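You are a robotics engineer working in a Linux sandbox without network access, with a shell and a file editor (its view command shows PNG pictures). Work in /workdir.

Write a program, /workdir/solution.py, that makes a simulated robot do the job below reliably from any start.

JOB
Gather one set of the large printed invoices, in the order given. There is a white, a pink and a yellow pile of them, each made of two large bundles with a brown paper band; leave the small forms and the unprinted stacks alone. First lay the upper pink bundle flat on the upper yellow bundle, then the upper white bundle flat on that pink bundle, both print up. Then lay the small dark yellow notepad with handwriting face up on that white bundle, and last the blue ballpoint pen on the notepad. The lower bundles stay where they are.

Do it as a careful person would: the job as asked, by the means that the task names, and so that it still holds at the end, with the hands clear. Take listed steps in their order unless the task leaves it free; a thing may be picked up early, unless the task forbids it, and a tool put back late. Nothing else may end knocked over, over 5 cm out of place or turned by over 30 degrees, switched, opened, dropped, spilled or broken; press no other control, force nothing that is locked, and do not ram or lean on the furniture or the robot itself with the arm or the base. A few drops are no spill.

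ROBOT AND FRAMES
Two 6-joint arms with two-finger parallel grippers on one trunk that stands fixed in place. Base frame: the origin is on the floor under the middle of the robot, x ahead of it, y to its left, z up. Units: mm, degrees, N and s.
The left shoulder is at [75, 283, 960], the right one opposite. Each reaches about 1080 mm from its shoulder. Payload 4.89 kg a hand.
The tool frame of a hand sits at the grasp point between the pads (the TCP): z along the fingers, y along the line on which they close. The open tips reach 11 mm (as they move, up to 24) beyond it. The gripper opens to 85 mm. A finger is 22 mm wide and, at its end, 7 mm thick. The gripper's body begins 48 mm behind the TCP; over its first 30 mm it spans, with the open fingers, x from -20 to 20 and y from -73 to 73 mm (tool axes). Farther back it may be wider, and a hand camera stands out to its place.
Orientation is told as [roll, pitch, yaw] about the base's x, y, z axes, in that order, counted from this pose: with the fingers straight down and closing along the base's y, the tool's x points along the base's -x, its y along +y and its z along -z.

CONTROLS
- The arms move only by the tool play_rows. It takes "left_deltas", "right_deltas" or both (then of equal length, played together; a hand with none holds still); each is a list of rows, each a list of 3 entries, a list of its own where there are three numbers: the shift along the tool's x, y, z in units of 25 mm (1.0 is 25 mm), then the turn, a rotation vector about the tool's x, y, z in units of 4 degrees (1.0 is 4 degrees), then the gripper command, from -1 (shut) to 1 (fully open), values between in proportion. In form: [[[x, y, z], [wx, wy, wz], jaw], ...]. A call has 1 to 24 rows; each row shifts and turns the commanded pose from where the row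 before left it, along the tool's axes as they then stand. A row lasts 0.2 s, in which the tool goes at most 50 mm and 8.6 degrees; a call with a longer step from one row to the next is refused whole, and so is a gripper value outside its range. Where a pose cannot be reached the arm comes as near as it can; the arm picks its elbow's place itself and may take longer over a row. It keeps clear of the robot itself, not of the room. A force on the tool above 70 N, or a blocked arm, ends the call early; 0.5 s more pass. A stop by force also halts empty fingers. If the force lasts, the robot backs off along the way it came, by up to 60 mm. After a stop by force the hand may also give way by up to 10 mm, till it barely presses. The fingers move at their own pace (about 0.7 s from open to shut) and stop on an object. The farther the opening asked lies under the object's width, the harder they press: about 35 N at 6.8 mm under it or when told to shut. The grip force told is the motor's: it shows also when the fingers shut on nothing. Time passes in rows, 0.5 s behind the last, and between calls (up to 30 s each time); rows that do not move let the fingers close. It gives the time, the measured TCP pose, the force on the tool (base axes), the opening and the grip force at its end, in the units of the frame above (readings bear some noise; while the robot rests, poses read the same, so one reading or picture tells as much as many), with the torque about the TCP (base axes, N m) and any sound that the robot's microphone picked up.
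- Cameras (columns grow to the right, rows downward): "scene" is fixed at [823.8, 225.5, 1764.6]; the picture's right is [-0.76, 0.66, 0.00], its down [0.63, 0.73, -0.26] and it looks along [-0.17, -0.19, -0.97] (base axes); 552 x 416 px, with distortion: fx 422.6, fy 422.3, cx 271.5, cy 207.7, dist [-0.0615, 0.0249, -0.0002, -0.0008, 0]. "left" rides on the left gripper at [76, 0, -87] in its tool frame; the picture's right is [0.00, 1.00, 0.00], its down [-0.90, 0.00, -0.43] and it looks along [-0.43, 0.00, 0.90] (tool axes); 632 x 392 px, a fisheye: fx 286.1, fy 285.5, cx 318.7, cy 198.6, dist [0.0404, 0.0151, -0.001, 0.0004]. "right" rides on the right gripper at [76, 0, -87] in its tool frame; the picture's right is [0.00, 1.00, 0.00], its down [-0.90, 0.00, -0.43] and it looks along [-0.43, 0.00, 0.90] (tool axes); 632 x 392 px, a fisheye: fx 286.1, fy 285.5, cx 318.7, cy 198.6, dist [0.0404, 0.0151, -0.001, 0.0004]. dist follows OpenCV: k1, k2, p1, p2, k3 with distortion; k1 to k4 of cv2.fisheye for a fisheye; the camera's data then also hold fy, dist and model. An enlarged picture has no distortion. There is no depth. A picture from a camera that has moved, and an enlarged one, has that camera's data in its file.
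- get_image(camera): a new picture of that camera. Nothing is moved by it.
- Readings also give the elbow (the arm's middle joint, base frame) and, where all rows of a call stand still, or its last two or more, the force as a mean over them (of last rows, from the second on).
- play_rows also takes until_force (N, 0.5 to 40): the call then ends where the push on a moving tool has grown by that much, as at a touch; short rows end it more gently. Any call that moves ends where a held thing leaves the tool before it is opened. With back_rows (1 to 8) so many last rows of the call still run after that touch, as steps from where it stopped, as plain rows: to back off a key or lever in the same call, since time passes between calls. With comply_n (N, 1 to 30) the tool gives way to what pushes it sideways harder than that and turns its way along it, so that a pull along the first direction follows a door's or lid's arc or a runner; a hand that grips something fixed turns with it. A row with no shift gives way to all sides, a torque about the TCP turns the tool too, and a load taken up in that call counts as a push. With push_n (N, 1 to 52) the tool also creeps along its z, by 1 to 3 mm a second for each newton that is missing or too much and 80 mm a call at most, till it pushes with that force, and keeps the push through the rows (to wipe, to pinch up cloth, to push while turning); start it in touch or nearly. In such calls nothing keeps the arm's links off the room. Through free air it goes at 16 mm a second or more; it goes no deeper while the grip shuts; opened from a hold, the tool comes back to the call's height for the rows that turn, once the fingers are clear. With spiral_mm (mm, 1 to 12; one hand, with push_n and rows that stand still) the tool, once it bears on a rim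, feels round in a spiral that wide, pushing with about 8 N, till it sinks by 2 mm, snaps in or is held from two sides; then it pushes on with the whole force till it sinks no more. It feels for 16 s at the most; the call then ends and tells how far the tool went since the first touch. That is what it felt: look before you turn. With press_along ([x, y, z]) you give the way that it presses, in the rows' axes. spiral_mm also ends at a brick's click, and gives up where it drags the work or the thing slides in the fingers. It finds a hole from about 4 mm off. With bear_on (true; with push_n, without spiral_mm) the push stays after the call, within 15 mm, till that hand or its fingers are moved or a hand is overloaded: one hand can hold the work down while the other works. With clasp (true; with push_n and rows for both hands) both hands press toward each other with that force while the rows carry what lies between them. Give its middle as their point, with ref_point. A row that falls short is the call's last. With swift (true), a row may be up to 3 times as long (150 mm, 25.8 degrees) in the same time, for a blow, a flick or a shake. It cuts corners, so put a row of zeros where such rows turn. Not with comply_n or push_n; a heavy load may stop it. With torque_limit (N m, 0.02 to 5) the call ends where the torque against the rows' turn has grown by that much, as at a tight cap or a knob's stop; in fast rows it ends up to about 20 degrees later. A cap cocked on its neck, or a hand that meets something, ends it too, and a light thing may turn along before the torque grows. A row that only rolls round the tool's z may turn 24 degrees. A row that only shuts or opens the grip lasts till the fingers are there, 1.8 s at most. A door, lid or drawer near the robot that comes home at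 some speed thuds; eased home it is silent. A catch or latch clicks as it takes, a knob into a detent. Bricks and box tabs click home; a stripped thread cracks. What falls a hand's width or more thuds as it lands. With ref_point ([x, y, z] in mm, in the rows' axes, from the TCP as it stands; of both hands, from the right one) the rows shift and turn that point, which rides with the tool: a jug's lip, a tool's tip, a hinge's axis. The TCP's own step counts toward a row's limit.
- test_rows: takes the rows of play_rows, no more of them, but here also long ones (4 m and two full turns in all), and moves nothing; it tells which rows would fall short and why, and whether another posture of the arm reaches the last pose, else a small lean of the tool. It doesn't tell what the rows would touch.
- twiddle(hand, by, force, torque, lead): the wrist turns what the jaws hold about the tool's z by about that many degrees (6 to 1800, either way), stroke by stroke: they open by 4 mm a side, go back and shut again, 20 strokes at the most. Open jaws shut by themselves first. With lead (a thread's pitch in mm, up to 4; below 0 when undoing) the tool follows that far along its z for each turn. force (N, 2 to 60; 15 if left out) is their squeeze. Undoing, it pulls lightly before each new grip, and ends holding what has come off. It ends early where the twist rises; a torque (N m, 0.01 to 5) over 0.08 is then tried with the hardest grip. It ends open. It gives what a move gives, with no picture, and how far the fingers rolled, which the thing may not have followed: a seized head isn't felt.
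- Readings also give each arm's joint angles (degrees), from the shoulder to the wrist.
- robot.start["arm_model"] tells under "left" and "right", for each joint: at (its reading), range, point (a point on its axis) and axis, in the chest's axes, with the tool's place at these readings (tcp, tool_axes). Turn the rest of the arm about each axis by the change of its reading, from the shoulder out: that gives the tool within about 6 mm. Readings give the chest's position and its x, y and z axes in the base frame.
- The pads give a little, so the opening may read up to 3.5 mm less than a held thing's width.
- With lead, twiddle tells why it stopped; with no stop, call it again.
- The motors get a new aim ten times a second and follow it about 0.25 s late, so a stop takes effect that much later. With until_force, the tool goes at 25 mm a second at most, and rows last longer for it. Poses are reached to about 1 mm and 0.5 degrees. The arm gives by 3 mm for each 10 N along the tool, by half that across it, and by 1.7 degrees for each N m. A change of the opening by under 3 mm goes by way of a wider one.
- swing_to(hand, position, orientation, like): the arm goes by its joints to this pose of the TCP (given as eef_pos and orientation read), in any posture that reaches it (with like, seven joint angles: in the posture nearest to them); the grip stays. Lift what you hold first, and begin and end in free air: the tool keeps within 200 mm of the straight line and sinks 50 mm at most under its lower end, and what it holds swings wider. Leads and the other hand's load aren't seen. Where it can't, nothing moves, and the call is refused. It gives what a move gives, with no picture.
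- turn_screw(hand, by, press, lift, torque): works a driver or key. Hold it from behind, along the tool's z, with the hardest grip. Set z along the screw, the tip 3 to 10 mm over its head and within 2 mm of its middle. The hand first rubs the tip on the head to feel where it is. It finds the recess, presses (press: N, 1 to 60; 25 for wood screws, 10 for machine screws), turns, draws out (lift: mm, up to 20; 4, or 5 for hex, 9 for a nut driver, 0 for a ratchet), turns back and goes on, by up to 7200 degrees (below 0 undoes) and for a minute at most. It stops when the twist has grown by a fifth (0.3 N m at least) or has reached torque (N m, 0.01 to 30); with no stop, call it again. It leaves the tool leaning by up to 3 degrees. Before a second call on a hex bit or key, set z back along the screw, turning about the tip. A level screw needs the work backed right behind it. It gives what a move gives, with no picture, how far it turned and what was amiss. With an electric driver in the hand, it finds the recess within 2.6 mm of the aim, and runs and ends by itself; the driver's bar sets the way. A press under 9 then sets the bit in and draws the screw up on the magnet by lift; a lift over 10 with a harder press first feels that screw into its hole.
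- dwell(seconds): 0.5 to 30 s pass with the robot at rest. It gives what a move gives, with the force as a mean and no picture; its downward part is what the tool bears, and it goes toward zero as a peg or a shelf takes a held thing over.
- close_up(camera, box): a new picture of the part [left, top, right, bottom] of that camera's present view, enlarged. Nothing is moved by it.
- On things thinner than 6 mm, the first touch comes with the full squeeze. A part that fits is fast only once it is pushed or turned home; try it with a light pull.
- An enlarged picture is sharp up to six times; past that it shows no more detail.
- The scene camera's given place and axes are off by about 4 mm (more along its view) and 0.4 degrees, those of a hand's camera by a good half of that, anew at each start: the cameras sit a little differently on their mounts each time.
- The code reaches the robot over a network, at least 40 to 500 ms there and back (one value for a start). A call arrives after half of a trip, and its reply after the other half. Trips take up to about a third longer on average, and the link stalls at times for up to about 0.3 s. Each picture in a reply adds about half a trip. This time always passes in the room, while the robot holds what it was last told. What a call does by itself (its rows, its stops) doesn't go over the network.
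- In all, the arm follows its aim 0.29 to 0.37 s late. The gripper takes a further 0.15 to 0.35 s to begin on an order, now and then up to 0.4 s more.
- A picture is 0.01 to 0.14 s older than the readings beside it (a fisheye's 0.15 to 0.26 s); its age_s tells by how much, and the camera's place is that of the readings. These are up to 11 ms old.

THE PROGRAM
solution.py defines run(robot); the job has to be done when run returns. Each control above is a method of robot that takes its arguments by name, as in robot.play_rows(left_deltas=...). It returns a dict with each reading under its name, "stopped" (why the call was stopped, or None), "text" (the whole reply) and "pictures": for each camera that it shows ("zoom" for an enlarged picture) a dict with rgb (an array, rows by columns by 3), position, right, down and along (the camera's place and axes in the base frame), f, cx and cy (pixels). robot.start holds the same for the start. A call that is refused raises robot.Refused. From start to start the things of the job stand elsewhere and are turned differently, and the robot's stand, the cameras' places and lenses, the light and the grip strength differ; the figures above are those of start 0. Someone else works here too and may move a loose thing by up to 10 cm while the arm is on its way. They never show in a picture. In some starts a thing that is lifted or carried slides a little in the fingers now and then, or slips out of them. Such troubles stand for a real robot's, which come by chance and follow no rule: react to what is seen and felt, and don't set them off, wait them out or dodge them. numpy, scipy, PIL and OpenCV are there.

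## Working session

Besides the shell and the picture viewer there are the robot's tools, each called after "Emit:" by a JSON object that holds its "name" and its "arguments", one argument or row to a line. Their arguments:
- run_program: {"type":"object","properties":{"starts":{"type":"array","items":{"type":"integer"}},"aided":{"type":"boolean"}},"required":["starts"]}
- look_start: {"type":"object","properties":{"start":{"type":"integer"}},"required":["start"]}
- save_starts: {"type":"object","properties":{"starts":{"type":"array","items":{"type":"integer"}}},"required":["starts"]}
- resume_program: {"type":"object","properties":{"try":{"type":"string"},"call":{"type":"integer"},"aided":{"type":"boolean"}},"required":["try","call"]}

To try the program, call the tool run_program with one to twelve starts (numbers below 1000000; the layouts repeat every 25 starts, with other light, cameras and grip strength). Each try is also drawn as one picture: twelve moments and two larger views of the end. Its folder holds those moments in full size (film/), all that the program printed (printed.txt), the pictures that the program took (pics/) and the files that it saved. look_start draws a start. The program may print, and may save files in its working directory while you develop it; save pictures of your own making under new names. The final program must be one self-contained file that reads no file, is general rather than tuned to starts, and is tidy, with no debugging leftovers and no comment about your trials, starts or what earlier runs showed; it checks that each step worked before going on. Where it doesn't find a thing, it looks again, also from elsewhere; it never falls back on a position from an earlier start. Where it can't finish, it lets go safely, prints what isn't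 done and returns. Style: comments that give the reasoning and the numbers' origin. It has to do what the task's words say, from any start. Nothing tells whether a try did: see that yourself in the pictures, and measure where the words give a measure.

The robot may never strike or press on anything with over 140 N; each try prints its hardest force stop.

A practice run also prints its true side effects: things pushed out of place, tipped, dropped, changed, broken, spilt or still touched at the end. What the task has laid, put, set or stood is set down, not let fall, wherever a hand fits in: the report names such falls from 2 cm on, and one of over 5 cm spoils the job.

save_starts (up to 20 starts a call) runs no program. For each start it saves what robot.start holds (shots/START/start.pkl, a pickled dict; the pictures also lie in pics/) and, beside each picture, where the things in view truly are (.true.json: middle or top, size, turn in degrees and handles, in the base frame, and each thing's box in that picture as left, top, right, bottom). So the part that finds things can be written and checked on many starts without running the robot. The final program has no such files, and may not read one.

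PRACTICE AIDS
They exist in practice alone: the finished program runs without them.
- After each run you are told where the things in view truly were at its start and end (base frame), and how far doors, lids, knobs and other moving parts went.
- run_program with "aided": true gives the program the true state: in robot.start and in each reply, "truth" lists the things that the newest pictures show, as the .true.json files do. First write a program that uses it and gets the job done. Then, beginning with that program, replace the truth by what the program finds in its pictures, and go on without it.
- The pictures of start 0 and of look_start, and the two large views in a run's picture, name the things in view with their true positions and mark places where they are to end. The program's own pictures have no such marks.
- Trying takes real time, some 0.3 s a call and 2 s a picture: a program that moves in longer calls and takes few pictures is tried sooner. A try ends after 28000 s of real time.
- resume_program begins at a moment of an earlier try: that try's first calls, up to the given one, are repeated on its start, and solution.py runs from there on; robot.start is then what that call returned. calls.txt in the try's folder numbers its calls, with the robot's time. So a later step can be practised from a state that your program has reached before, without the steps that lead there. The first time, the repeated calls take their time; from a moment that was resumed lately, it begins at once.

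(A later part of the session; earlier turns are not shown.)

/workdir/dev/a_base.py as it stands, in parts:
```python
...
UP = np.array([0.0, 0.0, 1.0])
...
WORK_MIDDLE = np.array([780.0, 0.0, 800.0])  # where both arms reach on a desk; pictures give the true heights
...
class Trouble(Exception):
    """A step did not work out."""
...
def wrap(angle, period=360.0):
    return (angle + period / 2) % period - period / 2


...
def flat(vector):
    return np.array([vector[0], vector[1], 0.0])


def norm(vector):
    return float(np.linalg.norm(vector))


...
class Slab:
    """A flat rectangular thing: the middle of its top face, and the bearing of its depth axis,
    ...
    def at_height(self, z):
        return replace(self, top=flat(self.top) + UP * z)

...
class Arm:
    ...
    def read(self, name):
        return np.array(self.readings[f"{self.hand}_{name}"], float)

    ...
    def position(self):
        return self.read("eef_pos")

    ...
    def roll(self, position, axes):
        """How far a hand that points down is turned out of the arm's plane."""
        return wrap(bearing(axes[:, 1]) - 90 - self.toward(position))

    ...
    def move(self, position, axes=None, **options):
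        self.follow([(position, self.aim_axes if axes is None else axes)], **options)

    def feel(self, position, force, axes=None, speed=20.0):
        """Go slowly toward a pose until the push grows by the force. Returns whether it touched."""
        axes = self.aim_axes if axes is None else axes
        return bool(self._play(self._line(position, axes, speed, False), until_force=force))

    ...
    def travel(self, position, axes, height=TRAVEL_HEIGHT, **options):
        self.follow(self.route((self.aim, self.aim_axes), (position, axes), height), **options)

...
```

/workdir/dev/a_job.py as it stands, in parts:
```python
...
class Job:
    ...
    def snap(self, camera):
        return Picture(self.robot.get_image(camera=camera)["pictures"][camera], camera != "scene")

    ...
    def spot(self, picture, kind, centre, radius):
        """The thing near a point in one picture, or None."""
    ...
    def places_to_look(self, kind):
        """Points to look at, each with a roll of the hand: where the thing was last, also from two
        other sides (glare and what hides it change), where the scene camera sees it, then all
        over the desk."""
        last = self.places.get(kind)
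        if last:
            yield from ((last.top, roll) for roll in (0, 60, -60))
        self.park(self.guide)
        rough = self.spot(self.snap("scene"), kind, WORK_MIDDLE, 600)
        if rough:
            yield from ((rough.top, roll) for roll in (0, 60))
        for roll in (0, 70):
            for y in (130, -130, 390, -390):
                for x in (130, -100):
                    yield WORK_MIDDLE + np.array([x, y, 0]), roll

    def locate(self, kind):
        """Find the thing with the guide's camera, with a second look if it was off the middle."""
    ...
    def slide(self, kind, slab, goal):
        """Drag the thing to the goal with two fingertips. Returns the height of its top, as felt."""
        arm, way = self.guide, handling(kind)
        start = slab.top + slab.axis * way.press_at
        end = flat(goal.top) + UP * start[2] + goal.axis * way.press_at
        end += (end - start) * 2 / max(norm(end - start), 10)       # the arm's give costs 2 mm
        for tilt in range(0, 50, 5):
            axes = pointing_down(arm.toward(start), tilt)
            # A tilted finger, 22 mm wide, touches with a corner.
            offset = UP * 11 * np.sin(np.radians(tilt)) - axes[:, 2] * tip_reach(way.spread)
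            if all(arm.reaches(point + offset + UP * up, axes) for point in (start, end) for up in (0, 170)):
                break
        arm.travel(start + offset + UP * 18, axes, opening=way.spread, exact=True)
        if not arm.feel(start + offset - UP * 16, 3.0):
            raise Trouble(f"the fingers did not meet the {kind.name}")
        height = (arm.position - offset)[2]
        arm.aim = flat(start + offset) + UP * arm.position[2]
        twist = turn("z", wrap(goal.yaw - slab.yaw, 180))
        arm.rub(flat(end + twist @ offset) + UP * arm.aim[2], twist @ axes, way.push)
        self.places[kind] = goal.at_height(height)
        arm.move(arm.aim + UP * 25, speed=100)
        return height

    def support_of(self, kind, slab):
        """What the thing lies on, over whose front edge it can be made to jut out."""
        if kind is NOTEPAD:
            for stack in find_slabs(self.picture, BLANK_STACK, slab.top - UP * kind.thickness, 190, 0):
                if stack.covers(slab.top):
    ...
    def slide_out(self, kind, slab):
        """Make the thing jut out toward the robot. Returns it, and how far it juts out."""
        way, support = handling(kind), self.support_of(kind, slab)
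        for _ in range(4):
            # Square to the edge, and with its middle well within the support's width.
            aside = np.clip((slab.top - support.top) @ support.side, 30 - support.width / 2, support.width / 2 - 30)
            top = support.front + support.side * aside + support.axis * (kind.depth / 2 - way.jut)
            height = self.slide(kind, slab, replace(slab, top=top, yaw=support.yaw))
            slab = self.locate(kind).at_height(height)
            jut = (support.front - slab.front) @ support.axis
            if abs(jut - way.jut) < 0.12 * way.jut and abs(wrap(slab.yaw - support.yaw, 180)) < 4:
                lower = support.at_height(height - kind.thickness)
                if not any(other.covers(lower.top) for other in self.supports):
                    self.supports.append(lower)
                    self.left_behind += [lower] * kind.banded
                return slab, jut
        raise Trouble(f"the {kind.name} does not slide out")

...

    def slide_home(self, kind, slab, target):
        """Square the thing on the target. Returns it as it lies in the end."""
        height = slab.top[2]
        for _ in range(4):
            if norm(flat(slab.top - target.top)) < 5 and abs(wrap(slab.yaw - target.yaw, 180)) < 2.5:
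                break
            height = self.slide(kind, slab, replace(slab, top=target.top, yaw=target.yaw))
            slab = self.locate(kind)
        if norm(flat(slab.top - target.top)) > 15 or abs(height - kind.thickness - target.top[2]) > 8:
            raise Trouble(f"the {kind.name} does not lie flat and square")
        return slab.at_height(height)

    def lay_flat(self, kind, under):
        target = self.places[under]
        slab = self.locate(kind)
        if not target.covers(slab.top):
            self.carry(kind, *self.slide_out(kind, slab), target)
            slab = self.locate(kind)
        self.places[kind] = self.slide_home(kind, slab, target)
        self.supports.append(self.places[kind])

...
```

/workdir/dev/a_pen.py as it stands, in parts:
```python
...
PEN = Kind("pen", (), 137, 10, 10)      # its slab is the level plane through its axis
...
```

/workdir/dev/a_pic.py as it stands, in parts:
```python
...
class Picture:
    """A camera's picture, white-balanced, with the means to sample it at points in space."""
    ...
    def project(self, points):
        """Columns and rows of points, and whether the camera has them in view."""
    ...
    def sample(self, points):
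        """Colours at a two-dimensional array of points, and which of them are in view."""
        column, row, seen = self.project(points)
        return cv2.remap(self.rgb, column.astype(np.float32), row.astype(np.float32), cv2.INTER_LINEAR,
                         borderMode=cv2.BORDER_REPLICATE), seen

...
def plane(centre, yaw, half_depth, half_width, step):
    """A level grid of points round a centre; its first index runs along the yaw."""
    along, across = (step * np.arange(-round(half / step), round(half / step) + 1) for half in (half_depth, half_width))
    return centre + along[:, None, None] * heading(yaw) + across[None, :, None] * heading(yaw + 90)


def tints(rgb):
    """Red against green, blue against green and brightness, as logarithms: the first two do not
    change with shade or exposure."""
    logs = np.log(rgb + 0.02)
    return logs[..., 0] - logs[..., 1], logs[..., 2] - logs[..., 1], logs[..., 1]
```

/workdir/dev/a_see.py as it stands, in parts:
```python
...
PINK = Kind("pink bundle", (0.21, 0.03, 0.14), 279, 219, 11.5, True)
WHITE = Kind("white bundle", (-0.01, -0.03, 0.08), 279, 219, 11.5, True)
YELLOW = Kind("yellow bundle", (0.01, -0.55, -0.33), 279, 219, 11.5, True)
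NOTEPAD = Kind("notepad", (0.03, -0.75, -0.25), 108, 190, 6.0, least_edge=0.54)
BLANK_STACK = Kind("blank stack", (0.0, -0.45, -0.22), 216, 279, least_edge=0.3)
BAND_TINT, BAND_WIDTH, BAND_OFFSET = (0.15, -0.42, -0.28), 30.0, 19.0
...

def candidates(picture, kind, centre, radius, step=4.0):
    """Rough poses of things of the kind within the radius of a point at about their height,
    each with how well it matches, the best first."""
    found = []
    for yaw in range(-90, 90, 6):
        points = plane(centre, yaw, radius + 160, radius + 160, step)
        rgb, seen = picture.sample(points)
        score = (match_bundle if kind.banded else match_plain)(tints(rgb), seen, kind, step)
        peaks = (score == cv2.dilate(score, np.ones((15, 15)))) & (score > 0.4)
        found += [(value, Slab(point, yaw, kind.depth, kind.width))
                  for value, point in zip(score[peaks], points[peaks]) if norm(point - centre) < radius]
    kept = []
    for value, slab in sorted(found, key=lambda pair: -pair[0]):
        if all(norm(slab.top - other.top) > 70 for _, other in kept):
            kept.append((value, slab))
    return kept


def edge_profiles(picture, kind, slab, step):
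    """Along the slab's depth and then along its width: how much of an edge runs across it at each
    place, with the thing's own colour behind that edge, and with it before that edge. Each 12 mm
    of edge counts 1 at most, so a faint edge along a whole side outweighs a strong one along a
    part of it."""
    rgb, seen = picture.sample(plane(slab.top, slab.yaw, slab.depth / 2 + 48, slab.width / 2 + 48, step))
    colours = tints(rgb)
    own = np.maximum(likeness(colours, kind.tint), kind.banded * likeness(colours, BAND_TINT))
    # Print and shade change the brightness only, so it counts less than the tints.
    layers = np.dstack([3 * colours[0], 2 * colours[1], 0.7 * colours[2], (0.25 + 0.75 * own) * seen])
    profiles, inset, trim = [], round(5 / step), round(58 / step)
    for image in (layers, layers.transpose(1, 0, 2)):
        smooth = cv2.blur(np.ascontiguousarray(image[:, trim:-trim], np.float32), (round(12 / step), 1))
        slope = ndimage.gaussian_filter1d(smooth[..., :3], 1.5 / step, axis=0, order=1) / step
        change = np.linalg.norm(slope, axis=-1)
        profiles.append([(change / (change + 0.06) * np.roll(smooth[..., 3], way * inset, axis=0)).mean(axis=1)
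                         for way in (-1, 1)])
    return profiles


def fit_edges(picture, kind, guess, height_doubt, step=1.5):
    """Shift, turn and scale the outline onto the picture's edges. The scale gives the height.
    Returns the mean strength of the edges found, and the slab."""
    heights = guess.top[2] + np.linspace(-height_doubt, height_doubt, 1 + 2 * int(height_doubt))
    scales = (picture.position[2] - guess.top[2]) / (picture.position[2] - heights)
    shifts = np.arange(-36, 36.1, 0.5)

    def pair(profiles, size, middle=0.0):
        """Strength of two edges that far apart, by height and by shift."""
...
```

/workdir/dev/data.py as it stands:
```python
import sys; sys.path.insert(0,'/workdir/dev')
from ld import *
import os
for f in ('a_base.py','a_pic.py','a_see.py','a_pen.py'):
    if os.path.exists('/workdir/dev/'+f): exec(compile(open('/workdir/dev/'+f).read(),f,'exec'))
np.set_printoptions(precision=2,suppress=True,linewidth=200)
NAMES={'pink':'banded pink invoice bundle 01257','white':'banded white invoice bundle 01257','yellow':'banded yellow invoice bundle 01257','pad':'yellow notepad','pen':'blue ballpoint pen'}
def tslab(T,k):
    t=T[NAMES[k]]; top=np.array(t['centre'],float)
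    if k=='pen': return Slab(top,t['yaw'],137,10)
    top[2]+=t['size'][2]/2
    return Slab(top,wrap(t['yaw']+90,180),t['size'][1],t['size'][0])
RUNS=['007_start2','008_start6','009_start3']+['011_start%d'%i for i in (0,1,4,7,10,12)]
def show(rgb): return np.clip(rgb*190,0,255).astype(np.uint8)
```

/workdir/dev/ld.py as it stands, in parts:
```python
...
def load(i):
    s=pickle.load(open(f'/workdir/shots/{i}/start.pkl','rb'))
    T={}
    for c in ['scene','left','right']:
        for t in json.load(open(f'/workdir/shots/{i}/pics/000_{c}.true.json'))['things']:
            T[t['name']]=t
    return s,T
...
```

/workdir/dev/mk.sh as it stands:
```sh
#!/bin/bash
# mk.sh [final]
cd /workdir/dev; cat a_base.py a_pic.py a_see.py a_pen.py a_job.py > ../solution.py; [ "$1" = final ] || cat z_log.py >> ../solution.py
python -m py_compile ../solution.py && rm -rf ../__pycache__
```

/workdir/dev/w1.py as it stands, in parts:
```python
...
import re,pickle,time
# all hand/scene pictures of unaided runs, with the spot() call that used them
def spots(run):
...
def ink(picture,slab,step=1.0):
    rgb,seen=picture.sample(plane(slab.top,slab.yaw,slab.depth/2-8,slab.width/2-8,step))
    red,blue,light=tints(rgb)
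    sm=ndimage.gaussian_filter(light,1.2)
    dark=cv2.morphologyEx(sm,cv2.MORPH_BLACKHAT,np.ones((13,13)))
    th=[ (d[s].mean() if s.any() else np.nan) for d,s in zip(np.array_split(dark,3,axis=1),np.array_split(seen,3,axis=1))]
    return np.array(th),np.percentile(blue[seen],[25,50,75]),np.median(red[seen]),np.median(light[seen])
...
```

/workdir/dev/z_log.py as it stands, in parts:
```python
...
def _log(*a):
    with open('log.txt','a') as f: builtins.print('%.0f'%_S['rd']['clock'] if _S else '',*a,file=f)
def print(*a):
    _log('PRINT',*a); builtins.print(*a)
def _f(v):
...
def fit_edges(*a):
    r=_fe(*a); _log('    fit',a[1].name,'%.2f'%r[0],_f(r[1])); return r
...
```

```bash
cd /workdir/dev; cat > w2.py <<'E'
from w1 import *
for i in range(40):
    s,T=load(i); t=tslab(T,'pad')
    out=[]
    for cam in ('scene','left','right'):
        P=Picture(s['pictures'][cam],cam!='scene')
        if P.project(plane(t.top,t.yaw,54,95,10))[2].mean()<.9: continue
        e,f=fit_edges(P,NOTEPAD,t,20)
        th,b,rd,li=ink(P,f)
        bl=replace(t,top=t.top+[118,-50,-6],depth=80)
        _,b2,_,l2=ink(P,bl)
        out.append('%s e%.2f d%.0f %s b%.2f l%.2f | b%.2f l%.2f'%(cam[0],e,norm(f.top-t.top),(th*1000).round().astype(int),b[0],li,b2[0],l2))
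    print(i,'   '.join(out))
E
python w2.py
```

```text
0 s e0.61 d18 [33  2  3] b-0.63 l-0.09 | b-0.43 l0.07
1 s e0.67 d20 [43  3  3] b-0.66 l-0.12 | b-0.40 l0.07
2 s e0.63 d21 [39  2  3] b-0.63 l-0.14 | b-0.40 l0.04
3 s e0.68 d19 [46  2  3] b-0.61 l-0.16 | b-0.35 l0.04
4 s e0.61 d22 [35  2  3] b-0.56 l-0.05 | b-0.37 l0.12
5 s e0.63 d24 [44  2  3] b-0.65 l-0.09 | b-0.40 l0.10
6 s e0.62 d17 [43  2  3] b-0.56 l-0.09 | b-0.27 l0.04
7 s e0.46 d21 [22  1  2] b-0.53 l-0.07 | b-0.39 l0.05
8 s e0.62 d23 [32  2  3] b-0.66 l-0.09 | b-0.41 l0.10
9 s e0.58 d21 [31  1  2] b-0.58 l-0.12 | b-0.37 l0.03
10 s e0.62 d21 [43  2  3] b-0.58 l-0.11 | b-0.34 l0.07
11 s e0.59 d15 [35  2  2] b-0.60 l-0.09 | b-0.38 l0.07
12 s e0.63 d18 [41  3  3] b-0.64 l-0.09 | b-0.41 l0.10
13 s e0.64 d20 [45  3  3] b-0.65 l-0.10 | b-0.40 l0.09
14 s e0.59 d18 [36  2  3] b-0.60 l-0.10 | b-0.41 l0.06
15 s e0.61 d21 [36  2  3] b-0.68 l-0.11 | b-0.43 l0.08
16 s e0.57 d20 [29  2  3] b-0.63 l-0.10 | b-0.42 l0.05
17 s e0.58 d16 [30  1  3] b-0.56 l-0.10 | b-0.39 l0.06
18 s e0.63 d27 [40  2  3] b-0.58 l-0.10 | b-0.33 l0.08
19 s e0.66 d22 [43  3  3] b-0.57 l-0.07 | b-0.34 l0.11
20 s e0.42 d15 [22  1  2] b-0.43 l0.02 | b-0.38 l0.11
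21 s e0.63 d11 [34  3  3] b-0.67 l-0.09 | b-0.43 l0.11
22 s e0.63 d10 [39  2  3] b-0.60 l-0.13 | b-0.38 l0.04
23 s e0.65 d22 [51  3  3] b-0.62 l-0.13 | b-0.37 l0.08
24 s e0.62 d23 [36  2  2] b-0.64 l-0.09 | b-0.41 l0.11
25 s e0.58 d20 [31  2  3] b-0.59 l-0.11 | b-0.40 l0.05
26 s e0.59 d10 [31  2  3] b-0.61 l-0.08 | b-0.38 l0.08
27 s e0.66 d12 [39  2  2] b-0.65 l-0.09 | b-0.41 l0.12
28 s e0.63 d20 [43  2  3] b-0.62 l-0.11 | b-0.37 l0.04
29 s e0.61 d25 [41  2  3] b-0.64 l-0.10 | b-0.39 l0.08
30 s e0.62 d16 [33  2  4] b-0.67 l-0.09 | b-0.42 l0.10
31 s e0.27 d9 [2 1 1] b-0.15 l-0.00 | b-0.00 l-0.00
32 s e0.62 d23 [41  2  3] b-0.63 l-0.11 | b-0.41 l0.07
33 s e0.61 d19 [41  2  3] b-0.60 l-0.12 | b-0.38 l0.04
34 s e0.56 d21 [29  1  3] b-0.60 l-0.13 | b-0.40 l0.04
35 s e0.49 d20 [23  1  2] b-0.51 l-0.06 | b-0.37 l0.02
36 s e0.57 d17 [31  2  3] b-0.60 l-0.11 | b-0.40 l0.06
37 s e0.62 d19 [45  2  3] b-0.63 l-0.12 | b-0.40 l0.06
38 s e0.61 d14 [35  2  3] b-0.61 l-0.09 | b-0.36 l0.06
39 s e0.64 d16 [38  3  3] b-0.60 l-0.08 | b-0.35 l0.10
```

```bash
cd /workdir/dev; python - <<'E'
s=open('a_see.py').read()
old=s[s.index("def candidates("):s.index("def edge_profiles(")]
new='''def candidates(picture, kind, centre, radius, step=4.0):
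    """Rough poses of things of the kind within the radius of a point at about their height,
    each with how well it matches, the best first. A plain rectangle matches only at its right
    size, which in a near view depends on its height."""
    found = []
    rises = (0, -35, 35) if picture.on_hand and not kind.banded else (0,)
    for yaw, rise in product(range(-90, 90, 6), rises):
        points = plane(centre + UP * rise, yaw, radius + 160, radius + 160, step)
        rgb, seen = picture.sample(points)
        score = (match_bundle if kind.banded else match_plain)(tints(rgb), seen, kind, step)
        peaks = (score == cv2.dilate(score, np.ones((15, 15)))) & (score > 0.5)
        found += [(value, Slab(point, yaw, kind.depth, kind.width))
                  for value, point in zip(score[peaks], points[peaks]) if norm(point - centre) < radius]
    kept = []
    for value, slab in sorted(found, key=lambda pair: -pair[0]):
        if all(norm(flat(picture.at_height(slab.top, other.top[2]) - other.top)) > 70 for _, other in kept):
            kept.append((value, slab))
    return kept[:4]


'''
s=s.replace(old,new)
old=s[s.index("def fit_edges("):]
new='''def fit_edges(picture, kind, guess, height, step=1.5):
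    """Shift, turn and scale the outline onto the picture's edges. The scale gives the height, within
    60 mm of the expected one; to stray that far costs as much as a weak edge, lest the outline
    take an edge of what lies under the thing. Returns the edges' mean strength, and the slab."""
    guess = replace(guess, top=picture.at_height(guess.top, height))
    rises = np.arange(-60, 61.0)
    scales = (picture.position[2] - height) / (picture.position[2] - height - rises)
    shifts = np.arange(-36, 36.1, 0.5)

    def pair(profiles, size, middle=0.0):
        """Strength of two edges that far apart, by height and by shift."""
        places = [(shifts + scales[:, None] * (middle + way * size / 2)) / step for way in (-1, 1)]
        grid = np.arange(len(profiles[0])) - (len(profiles[0]) - 1) / 2
        return sum(np.interp(place, grid, profile) for place, profile in zip(places, profiles))

    def fit_at(yaw):
        slab = replace(guess, yaw=yaw)
        ends, sides = edge_profiles(picture, kind, slab, step)
        along, across = pair(ends, kind.depth), pair(sides, kind.width)
        if kind.banded:
            along += np.maximum(pair(ends, BAND_WIDTH, BAND_OFFSET), pair(ends, BAND_WIDTH, -BAND_OFFSET))
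        totals = (along.max(axis=1) + across.max(axis=1)) / (6 if kind.banded else 4) - 0.1 * (rises / 60) ** 2
        best = totals.argmax()
        top = slab.top + slab.axis * shifts[along[best].argmax()] + slab.side * shifts[across[best].argmax()]
        return totals[best], replace(slab, top=picture.at_height(top, height + rises[best]))

    best = (0.0, guess)
    for reach, stride in ((6 if kind.banded else 15, 1.5), (0.9, 0.3)):
        best = max((fit_at(best[1].yaw + off) for off in np.arange(-reach, reach + 0.1, stride)),
                   key=lambda pair: pair[0])
    return best[0], replace(best[1], yaw=wrap(best[1].yaw, 180))


def shows_handwriting(picture, slab):
    """Whether this is dark yellow paper with ink at one end only. The small yellow forms have the
    notepad's size but print all over; the blank stack is paler and brighter."""
    rgb, _ = picture.sample(plane(slab.top, slab.yaw, slab.depth / 2 - 8, slab.width / 2 - 8, 1.0))
    _, blue, light = tints(rgb)
    ink = cv2.morphologyEx(ndimage.gaussian_filter(light, 1.2), cv2.MORPH_BLACKHAT, np.ones((13, 13)))
    first, middle, last = (third.mean() for third in np.array_split(ink, 3, axis=1))
    is_dark = np.percentile(blue, 25) + np.median(light) < -0.42     # the quartile passes over glare
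    return is_dark and max(first, last) > 2 * max(middle, min(first, last))


def likely_slabs(picture, kind, centre, radius):
    """All that may be of the kind within the radius of a point, the most convincing first, each
    with the strength of its edges."""
    fits = [(match, *fit_edges(picture, kind, rough, centre[2]))
            for match, rough in candidates(picture, kind, centre, radius)]
    return [(strength, slab) for _, strength, slab in sorted(fits, key=lambda fit: -fit[0] * fit[1])]


def find_slabs(picture, kind, centre, radius):
    """Those of them that surely are."""
    return [slab for strength, slab in likely_slabs(picture, kind, centre, radius)
            if strength > kind.least_edge and (kind is not NOTEPAD or shows_handwriting(picture, slab))]
'''
s=s.replace(old,new)
s=s.replace("least_edge=0.54","least_edge=0.45")
open('a_see.py','w').write(s)
E
cat > w3.py <<'E'
from w1 import *
for run in sys.argv[1:]:
    for n,k,c,r,res in spots(run):
        if k=='pen': continue
        kind={x.name:x for x in (PINK,WHITE,YELLOW,NOTEPAD)}[k]
        P=Picture(pic(run,n),'scene' not in n); t=time.process_time()
        L=likely_slabs(P,kind,c,r); t=time.process_time()-t
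        ok=[(e,s) for e,s in L if e>kind.least_edge and (kind is not NOTEPAD or shows_handwriting(P,s))]
        d=None if not(ok and res) else ok[0][1].top-res[0]
        if d is not None and norm(d)<3 and len(ok)==1: continue
        line='%s %s %s %.1fs was %s now %s'%(run[9:],n[:5],k[:5],t,res and res[0].round(0),[(round(e,2),s.top.round(0).tolist()) for e,s in ok])
        if kind is NOTEPAD and 'scene' not in n and ok:
            B=likely_slabs(P,BLANK_STACK,ok[0][1].top-UP*6,190); line+=' blank %s'%[(round(e,2),s.top.round(0).tolist()) for e,s in B]
        print(line)
E
(python w3.py 013_start40 013_start41 013_start42 013_start43 012_start7 013_start45 > /tmp/o1 & python w3.py 013_start44 013_start46 013_start47 012_start2 012_start10 > /tmp/o2; wait); cat /tmp/o1 /tmp/o2 | sed 's/np.float64//g'
```

```text
40 113_s notep 1.7s was [975.  99. 855.] now [((0.51), [974.0, 99.0, 847.0])]
40 123_l notep 1.8s was [953. 102. 845.] now [((0.69), [951.0, 103.0, 848.0])] blank [((0.45), [1049.0, 52.0, 839.0])]
42 114_s notep 2.6s was [929.  -8. 855.] now [((0.54), [931.0, -6.0, 848.0])]
43 111_s notep 1.6s was [928. 102. 855.] now [((0.53), [927.0, 102.0, 851.0])]
7 112_s notep 2.6s was None now []
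7 114_r notep 1.6s was None now [((0.52), [976.0, -4.0, 842.0])] blank [((0.4), [1037.0, -46.0, 845.0])]
7 116_r notep 0.6s was None now []
7 151_r notep 0.8s was [ 613. -306.  814.] now [((0.65), [614.0, -305.0, 811.0])] blank []
45 113_s notep 1.9s was [924.  95. 854.] now [((0.54), [927.0, 93.0, 836.0])]
44 116_s notep 2.2s was None now []
44 118_r notep 1.9s was None now [((0.59), [917.0, 47.0, 848.0])] blank [((0.47), [989.0, 1.0, 846.0])]
44 120_r notep 0.6s was None now []
44 123_r notep 1.4s was None now [((0.63), [919.0, 43.0, 850.0])] blank []
44 125_r notep 0.7s was None now []
44 127_r notep 1.0s was [872. 494. 844.] now []
44 129_r notep 0.8s was None now []
44 132_r notep 0.7s was None now []
44 134_r notep 0.8s was None now []
44 136_r notep 0.6s was None now []
44 139_r notep 1.8s was [917.  52. 847.] now [((0.51), [927.0, 55.0, 816.0])] blank [((0.33), [998.0, 1.0, 838.0])]
46 117_s notep 2.3s was None now []
46 119_r notep 1.7s was None now [((0.58), [920.0, 53.0, 845.0])] blank [((0.45), [993.0, 6.0, 844.0])]
46 121_r notep 0.8s was None now []
46 124_r notep 1.7s was None now [((0.61), [922.0, 49.0, 846.0])] blank []
46 126_r notep 0.6s was None now []
46 128_r notep 1.1s was None now []
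46 130_r notep 0.8s was None now []
46 133_r notep 0.8s was None now []
46 135_r notep 0.7s was None now []
47 112_s notep 1.9s was [924.  95. 855.] now [((0.55), [926.0, 94.0, 841.0])]
47 122_l notep 1.4s was [926.  82. 884.] now [((0.58), [961.0, 60.0, 845.0])] blank [((0.59), [998.0, 49.0, 839.0])]
2 113_s notep 2.4s was [882.  -1. 855.] now [((0.54), [884.0, -2.0, 846.0])]
10 109_s notep 1.8s was [970. 103. 855.] now [((0.52), [973.0, 105.0, 845.0])]
```

```bash
cd /workdir/dev; python - <<'E'
s=open('a_see.py').read()
s=s.replace('''def fit_edges(picture, kind, guess, height, step=1.5):
    """Shift, turn and scale the outline onto the picture's edges. The scale gives the height, within
    60 mm of the expected one; to stray that far costs as much as a weak edge, lest the outline
    take an edge of what lies under the thing. Returns the edges' mean strength, and the slab."""''','''def fit_edges(picture, kind, guess, height, doubt, step=1.5):
    """Shift, turn and scale the outline onto the picture's edges. The scale gives the height, within
    the doubt of the expected one; to stray by 60 mm costs as much as a weak edge, lest the outline
    take an edge of what lies under the thing. Returns the edges' mean strength, and the slab."""''')
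s=s.replace("rises = np.arange(-60, 61.0)","rises = np.arange(-doubt, doubt + 1.0)")
s=s.replace("def likely_slabs(picture, kind, centre, radius):","def likely_slabs(picture, kind, centre, radius, doubt=60):")
s=s.replace("rough, centre[2]))","rough, centre[2], doubt))")
s=s.replace("def find_slabs(picture, kind, centre, radius):","def find_slabs(picture, kind, centre, radius, doubt=60):")
s=s.replace("in likely_slabs(picture, kind, centre, radius)\n","in likely_slabs(picture, kind, centre, radius, doubt)\n")
s+='''

def sameness(first, second, slab, step=2.0):
    """How alike the slab's top looks in two pictures, from 0 for not at all to 1: the correlation
    of print, band and edges, at the best shift within the cameras' error of 6 mm."""
    points = plane(slab.top, slab.yaw, slab.depth / 2 + 14, slab.width / 2 + 14, step)
    patterns, both = [], True
    for picture in (first, second):
        rgb, seen = picture.sample(points)
        layers = np.dstack(tints(rgb)) * np.float32([3, 2, 1])
        blurred = lambda size: cv2.GaussianBlur(layers, (0, 0), size / step)
        patterns.append(blurred(2.5) - blurred(7.0))
        both &= ndimage.binary_erosion(seen, iterations=round(10 / step))
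    fixed, reach = patterns[0][both], round(6 / step)
    moved = (np.roll(patterns[1], shift, (0, 1))[both] for shift in product(range(-reach, reach + 1), repeat=2))
    return max(np.sum(fixed * other) / (norm(fixed) * norm(other) + 1e-9) for other in moved)
'''
open('a_see.py','w').write(s)

s=open('a_job.py').read()
old=s[s.index("        rough = self.spot(self.snap(\"scene\"), kind, WORK_MIDDLE, 600)"):s.index("        for roll in (0, 70):")]
new='''        scene = self.snap("scene")
        hints = [self.spot(scene, kind, WORK_MIDDLE, 600)]
        if kind is not PEN:
            hints += [slab for _, slab in likely_slabs(scene, kind, WORK_MIDDLE, 600)[:2]]
        yield from ((hint.top, roll) for hint, roll in zip(hints, (60, 0, 0)) if hint)
'''
new='''        scene = self.snap("scene")
        sure = self.spot(scene, kind, WORK_MIDDLE, 600)
        if sure:
            yield from ((sure.top, roll) for roll in (0, 60))
        elif kind is not PEN:
            yield from ((slab.top, 0) for _, slab in likely_slabs(scene, kind, WORK_MIDDLE, 600)[:2])
'''
s=s.replace(old,new)
s=s.replace('''        arm.travel(start + offset + UP * 18, axes, opening=way.spread, exact=True)
        if not arm.feel(start + offset - UP * 16, 3.0):
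            raise Trouble(f"the fingers did not meet the {kind.name}")
        height = (arm.position - offset)[2]
''','''        arm.travel(start + offset + UP * 32, axes, opening=way.spread, exact=True)
        if not arm.feel(start + offset - UP * 24, 3.0, speed=25):
            raise Trouble(f"the fingers did not meet the {kind.name}")
        height = (arm.position - offset)[2]
        sameness(self.picture, self.snap(arm.hand), slab.at_height(height))
''')
s=s.replace('''        arm.move(arm.aim + UP * 25, speed=100)
        return height
''','''        arm.move(arm.aim + UP * 25, speed=100)
        # The felt height is better than the seen one, and in a slanted view it betters the place too.
        slab = self.locate(kind)
        if abs(slab.top[2] - height) < 12:
            self.places[kind] = replace(slab, top=self.picture.at_height(slab.top, height))
        return self.places[kind]
''')
s=s.replace('''"""Drag the thing to the goal with two fingertips. Returns the height of its top, as felt."""''','''"""Drag the thing to the goal with two fingertips. Returns it as it is then seen to lie."""''')
s=s.replace('''            height = self.slide(kind, slab, replace(slab, top=top, yaw=support.yaw))
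            slab = self.locate(kind).at_height(height)
            jut =''','''            slab = self.slide(kind, slab, replace(slab, top=top, yaw=support.yaw))
            support = self.support_of(kind, slab)
            jut =''')
s=s.replace("lower = support.at_height(height - kind.thickness)","lower = support.at_height(slab.top[2] - kind.thickness)")
old=s[s.index("    def slide_home("):s.index("    def lay_flat(")]
new='''    def slide_home(self, kind, slab, target):
        """Square the thing on the target, and check that it lies directly on it."""
        for _ in range(4):
            if norm(flat(slab.top - target.top)) < 5 and abs(wrap(slab.yaw - target.yaw, 180)) < 2.5:
                break
            slab = self.slide(kind, slab, replace(slab, top=target.top, yaw=target.yaw))
        if norm(flat(slab.top - target.top)) > 15 or abs(slab.top[2] - kind.thickness - target.top[2]) > 8:
            raise Trouble(f"the {kind.name} does not lie flat and square")

'''
s=s.replace(old,new)
s=s.replace("        self.places[kind] = self.slide_home(kind, slab, target)\n","        self.slide_home(kind, slab, target)\n")
open('a_job.py','w').write(s)
s=open('z_log.py').read()
s+='''_sm=sameness
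def sameness(*a):
    r=_sm(*a); _log('sameness %.2f'%r,_f(a[2])); return r
'''
open('z_log.py','w').write(s)
E
./mk.sh
```

```text
(no output)
```

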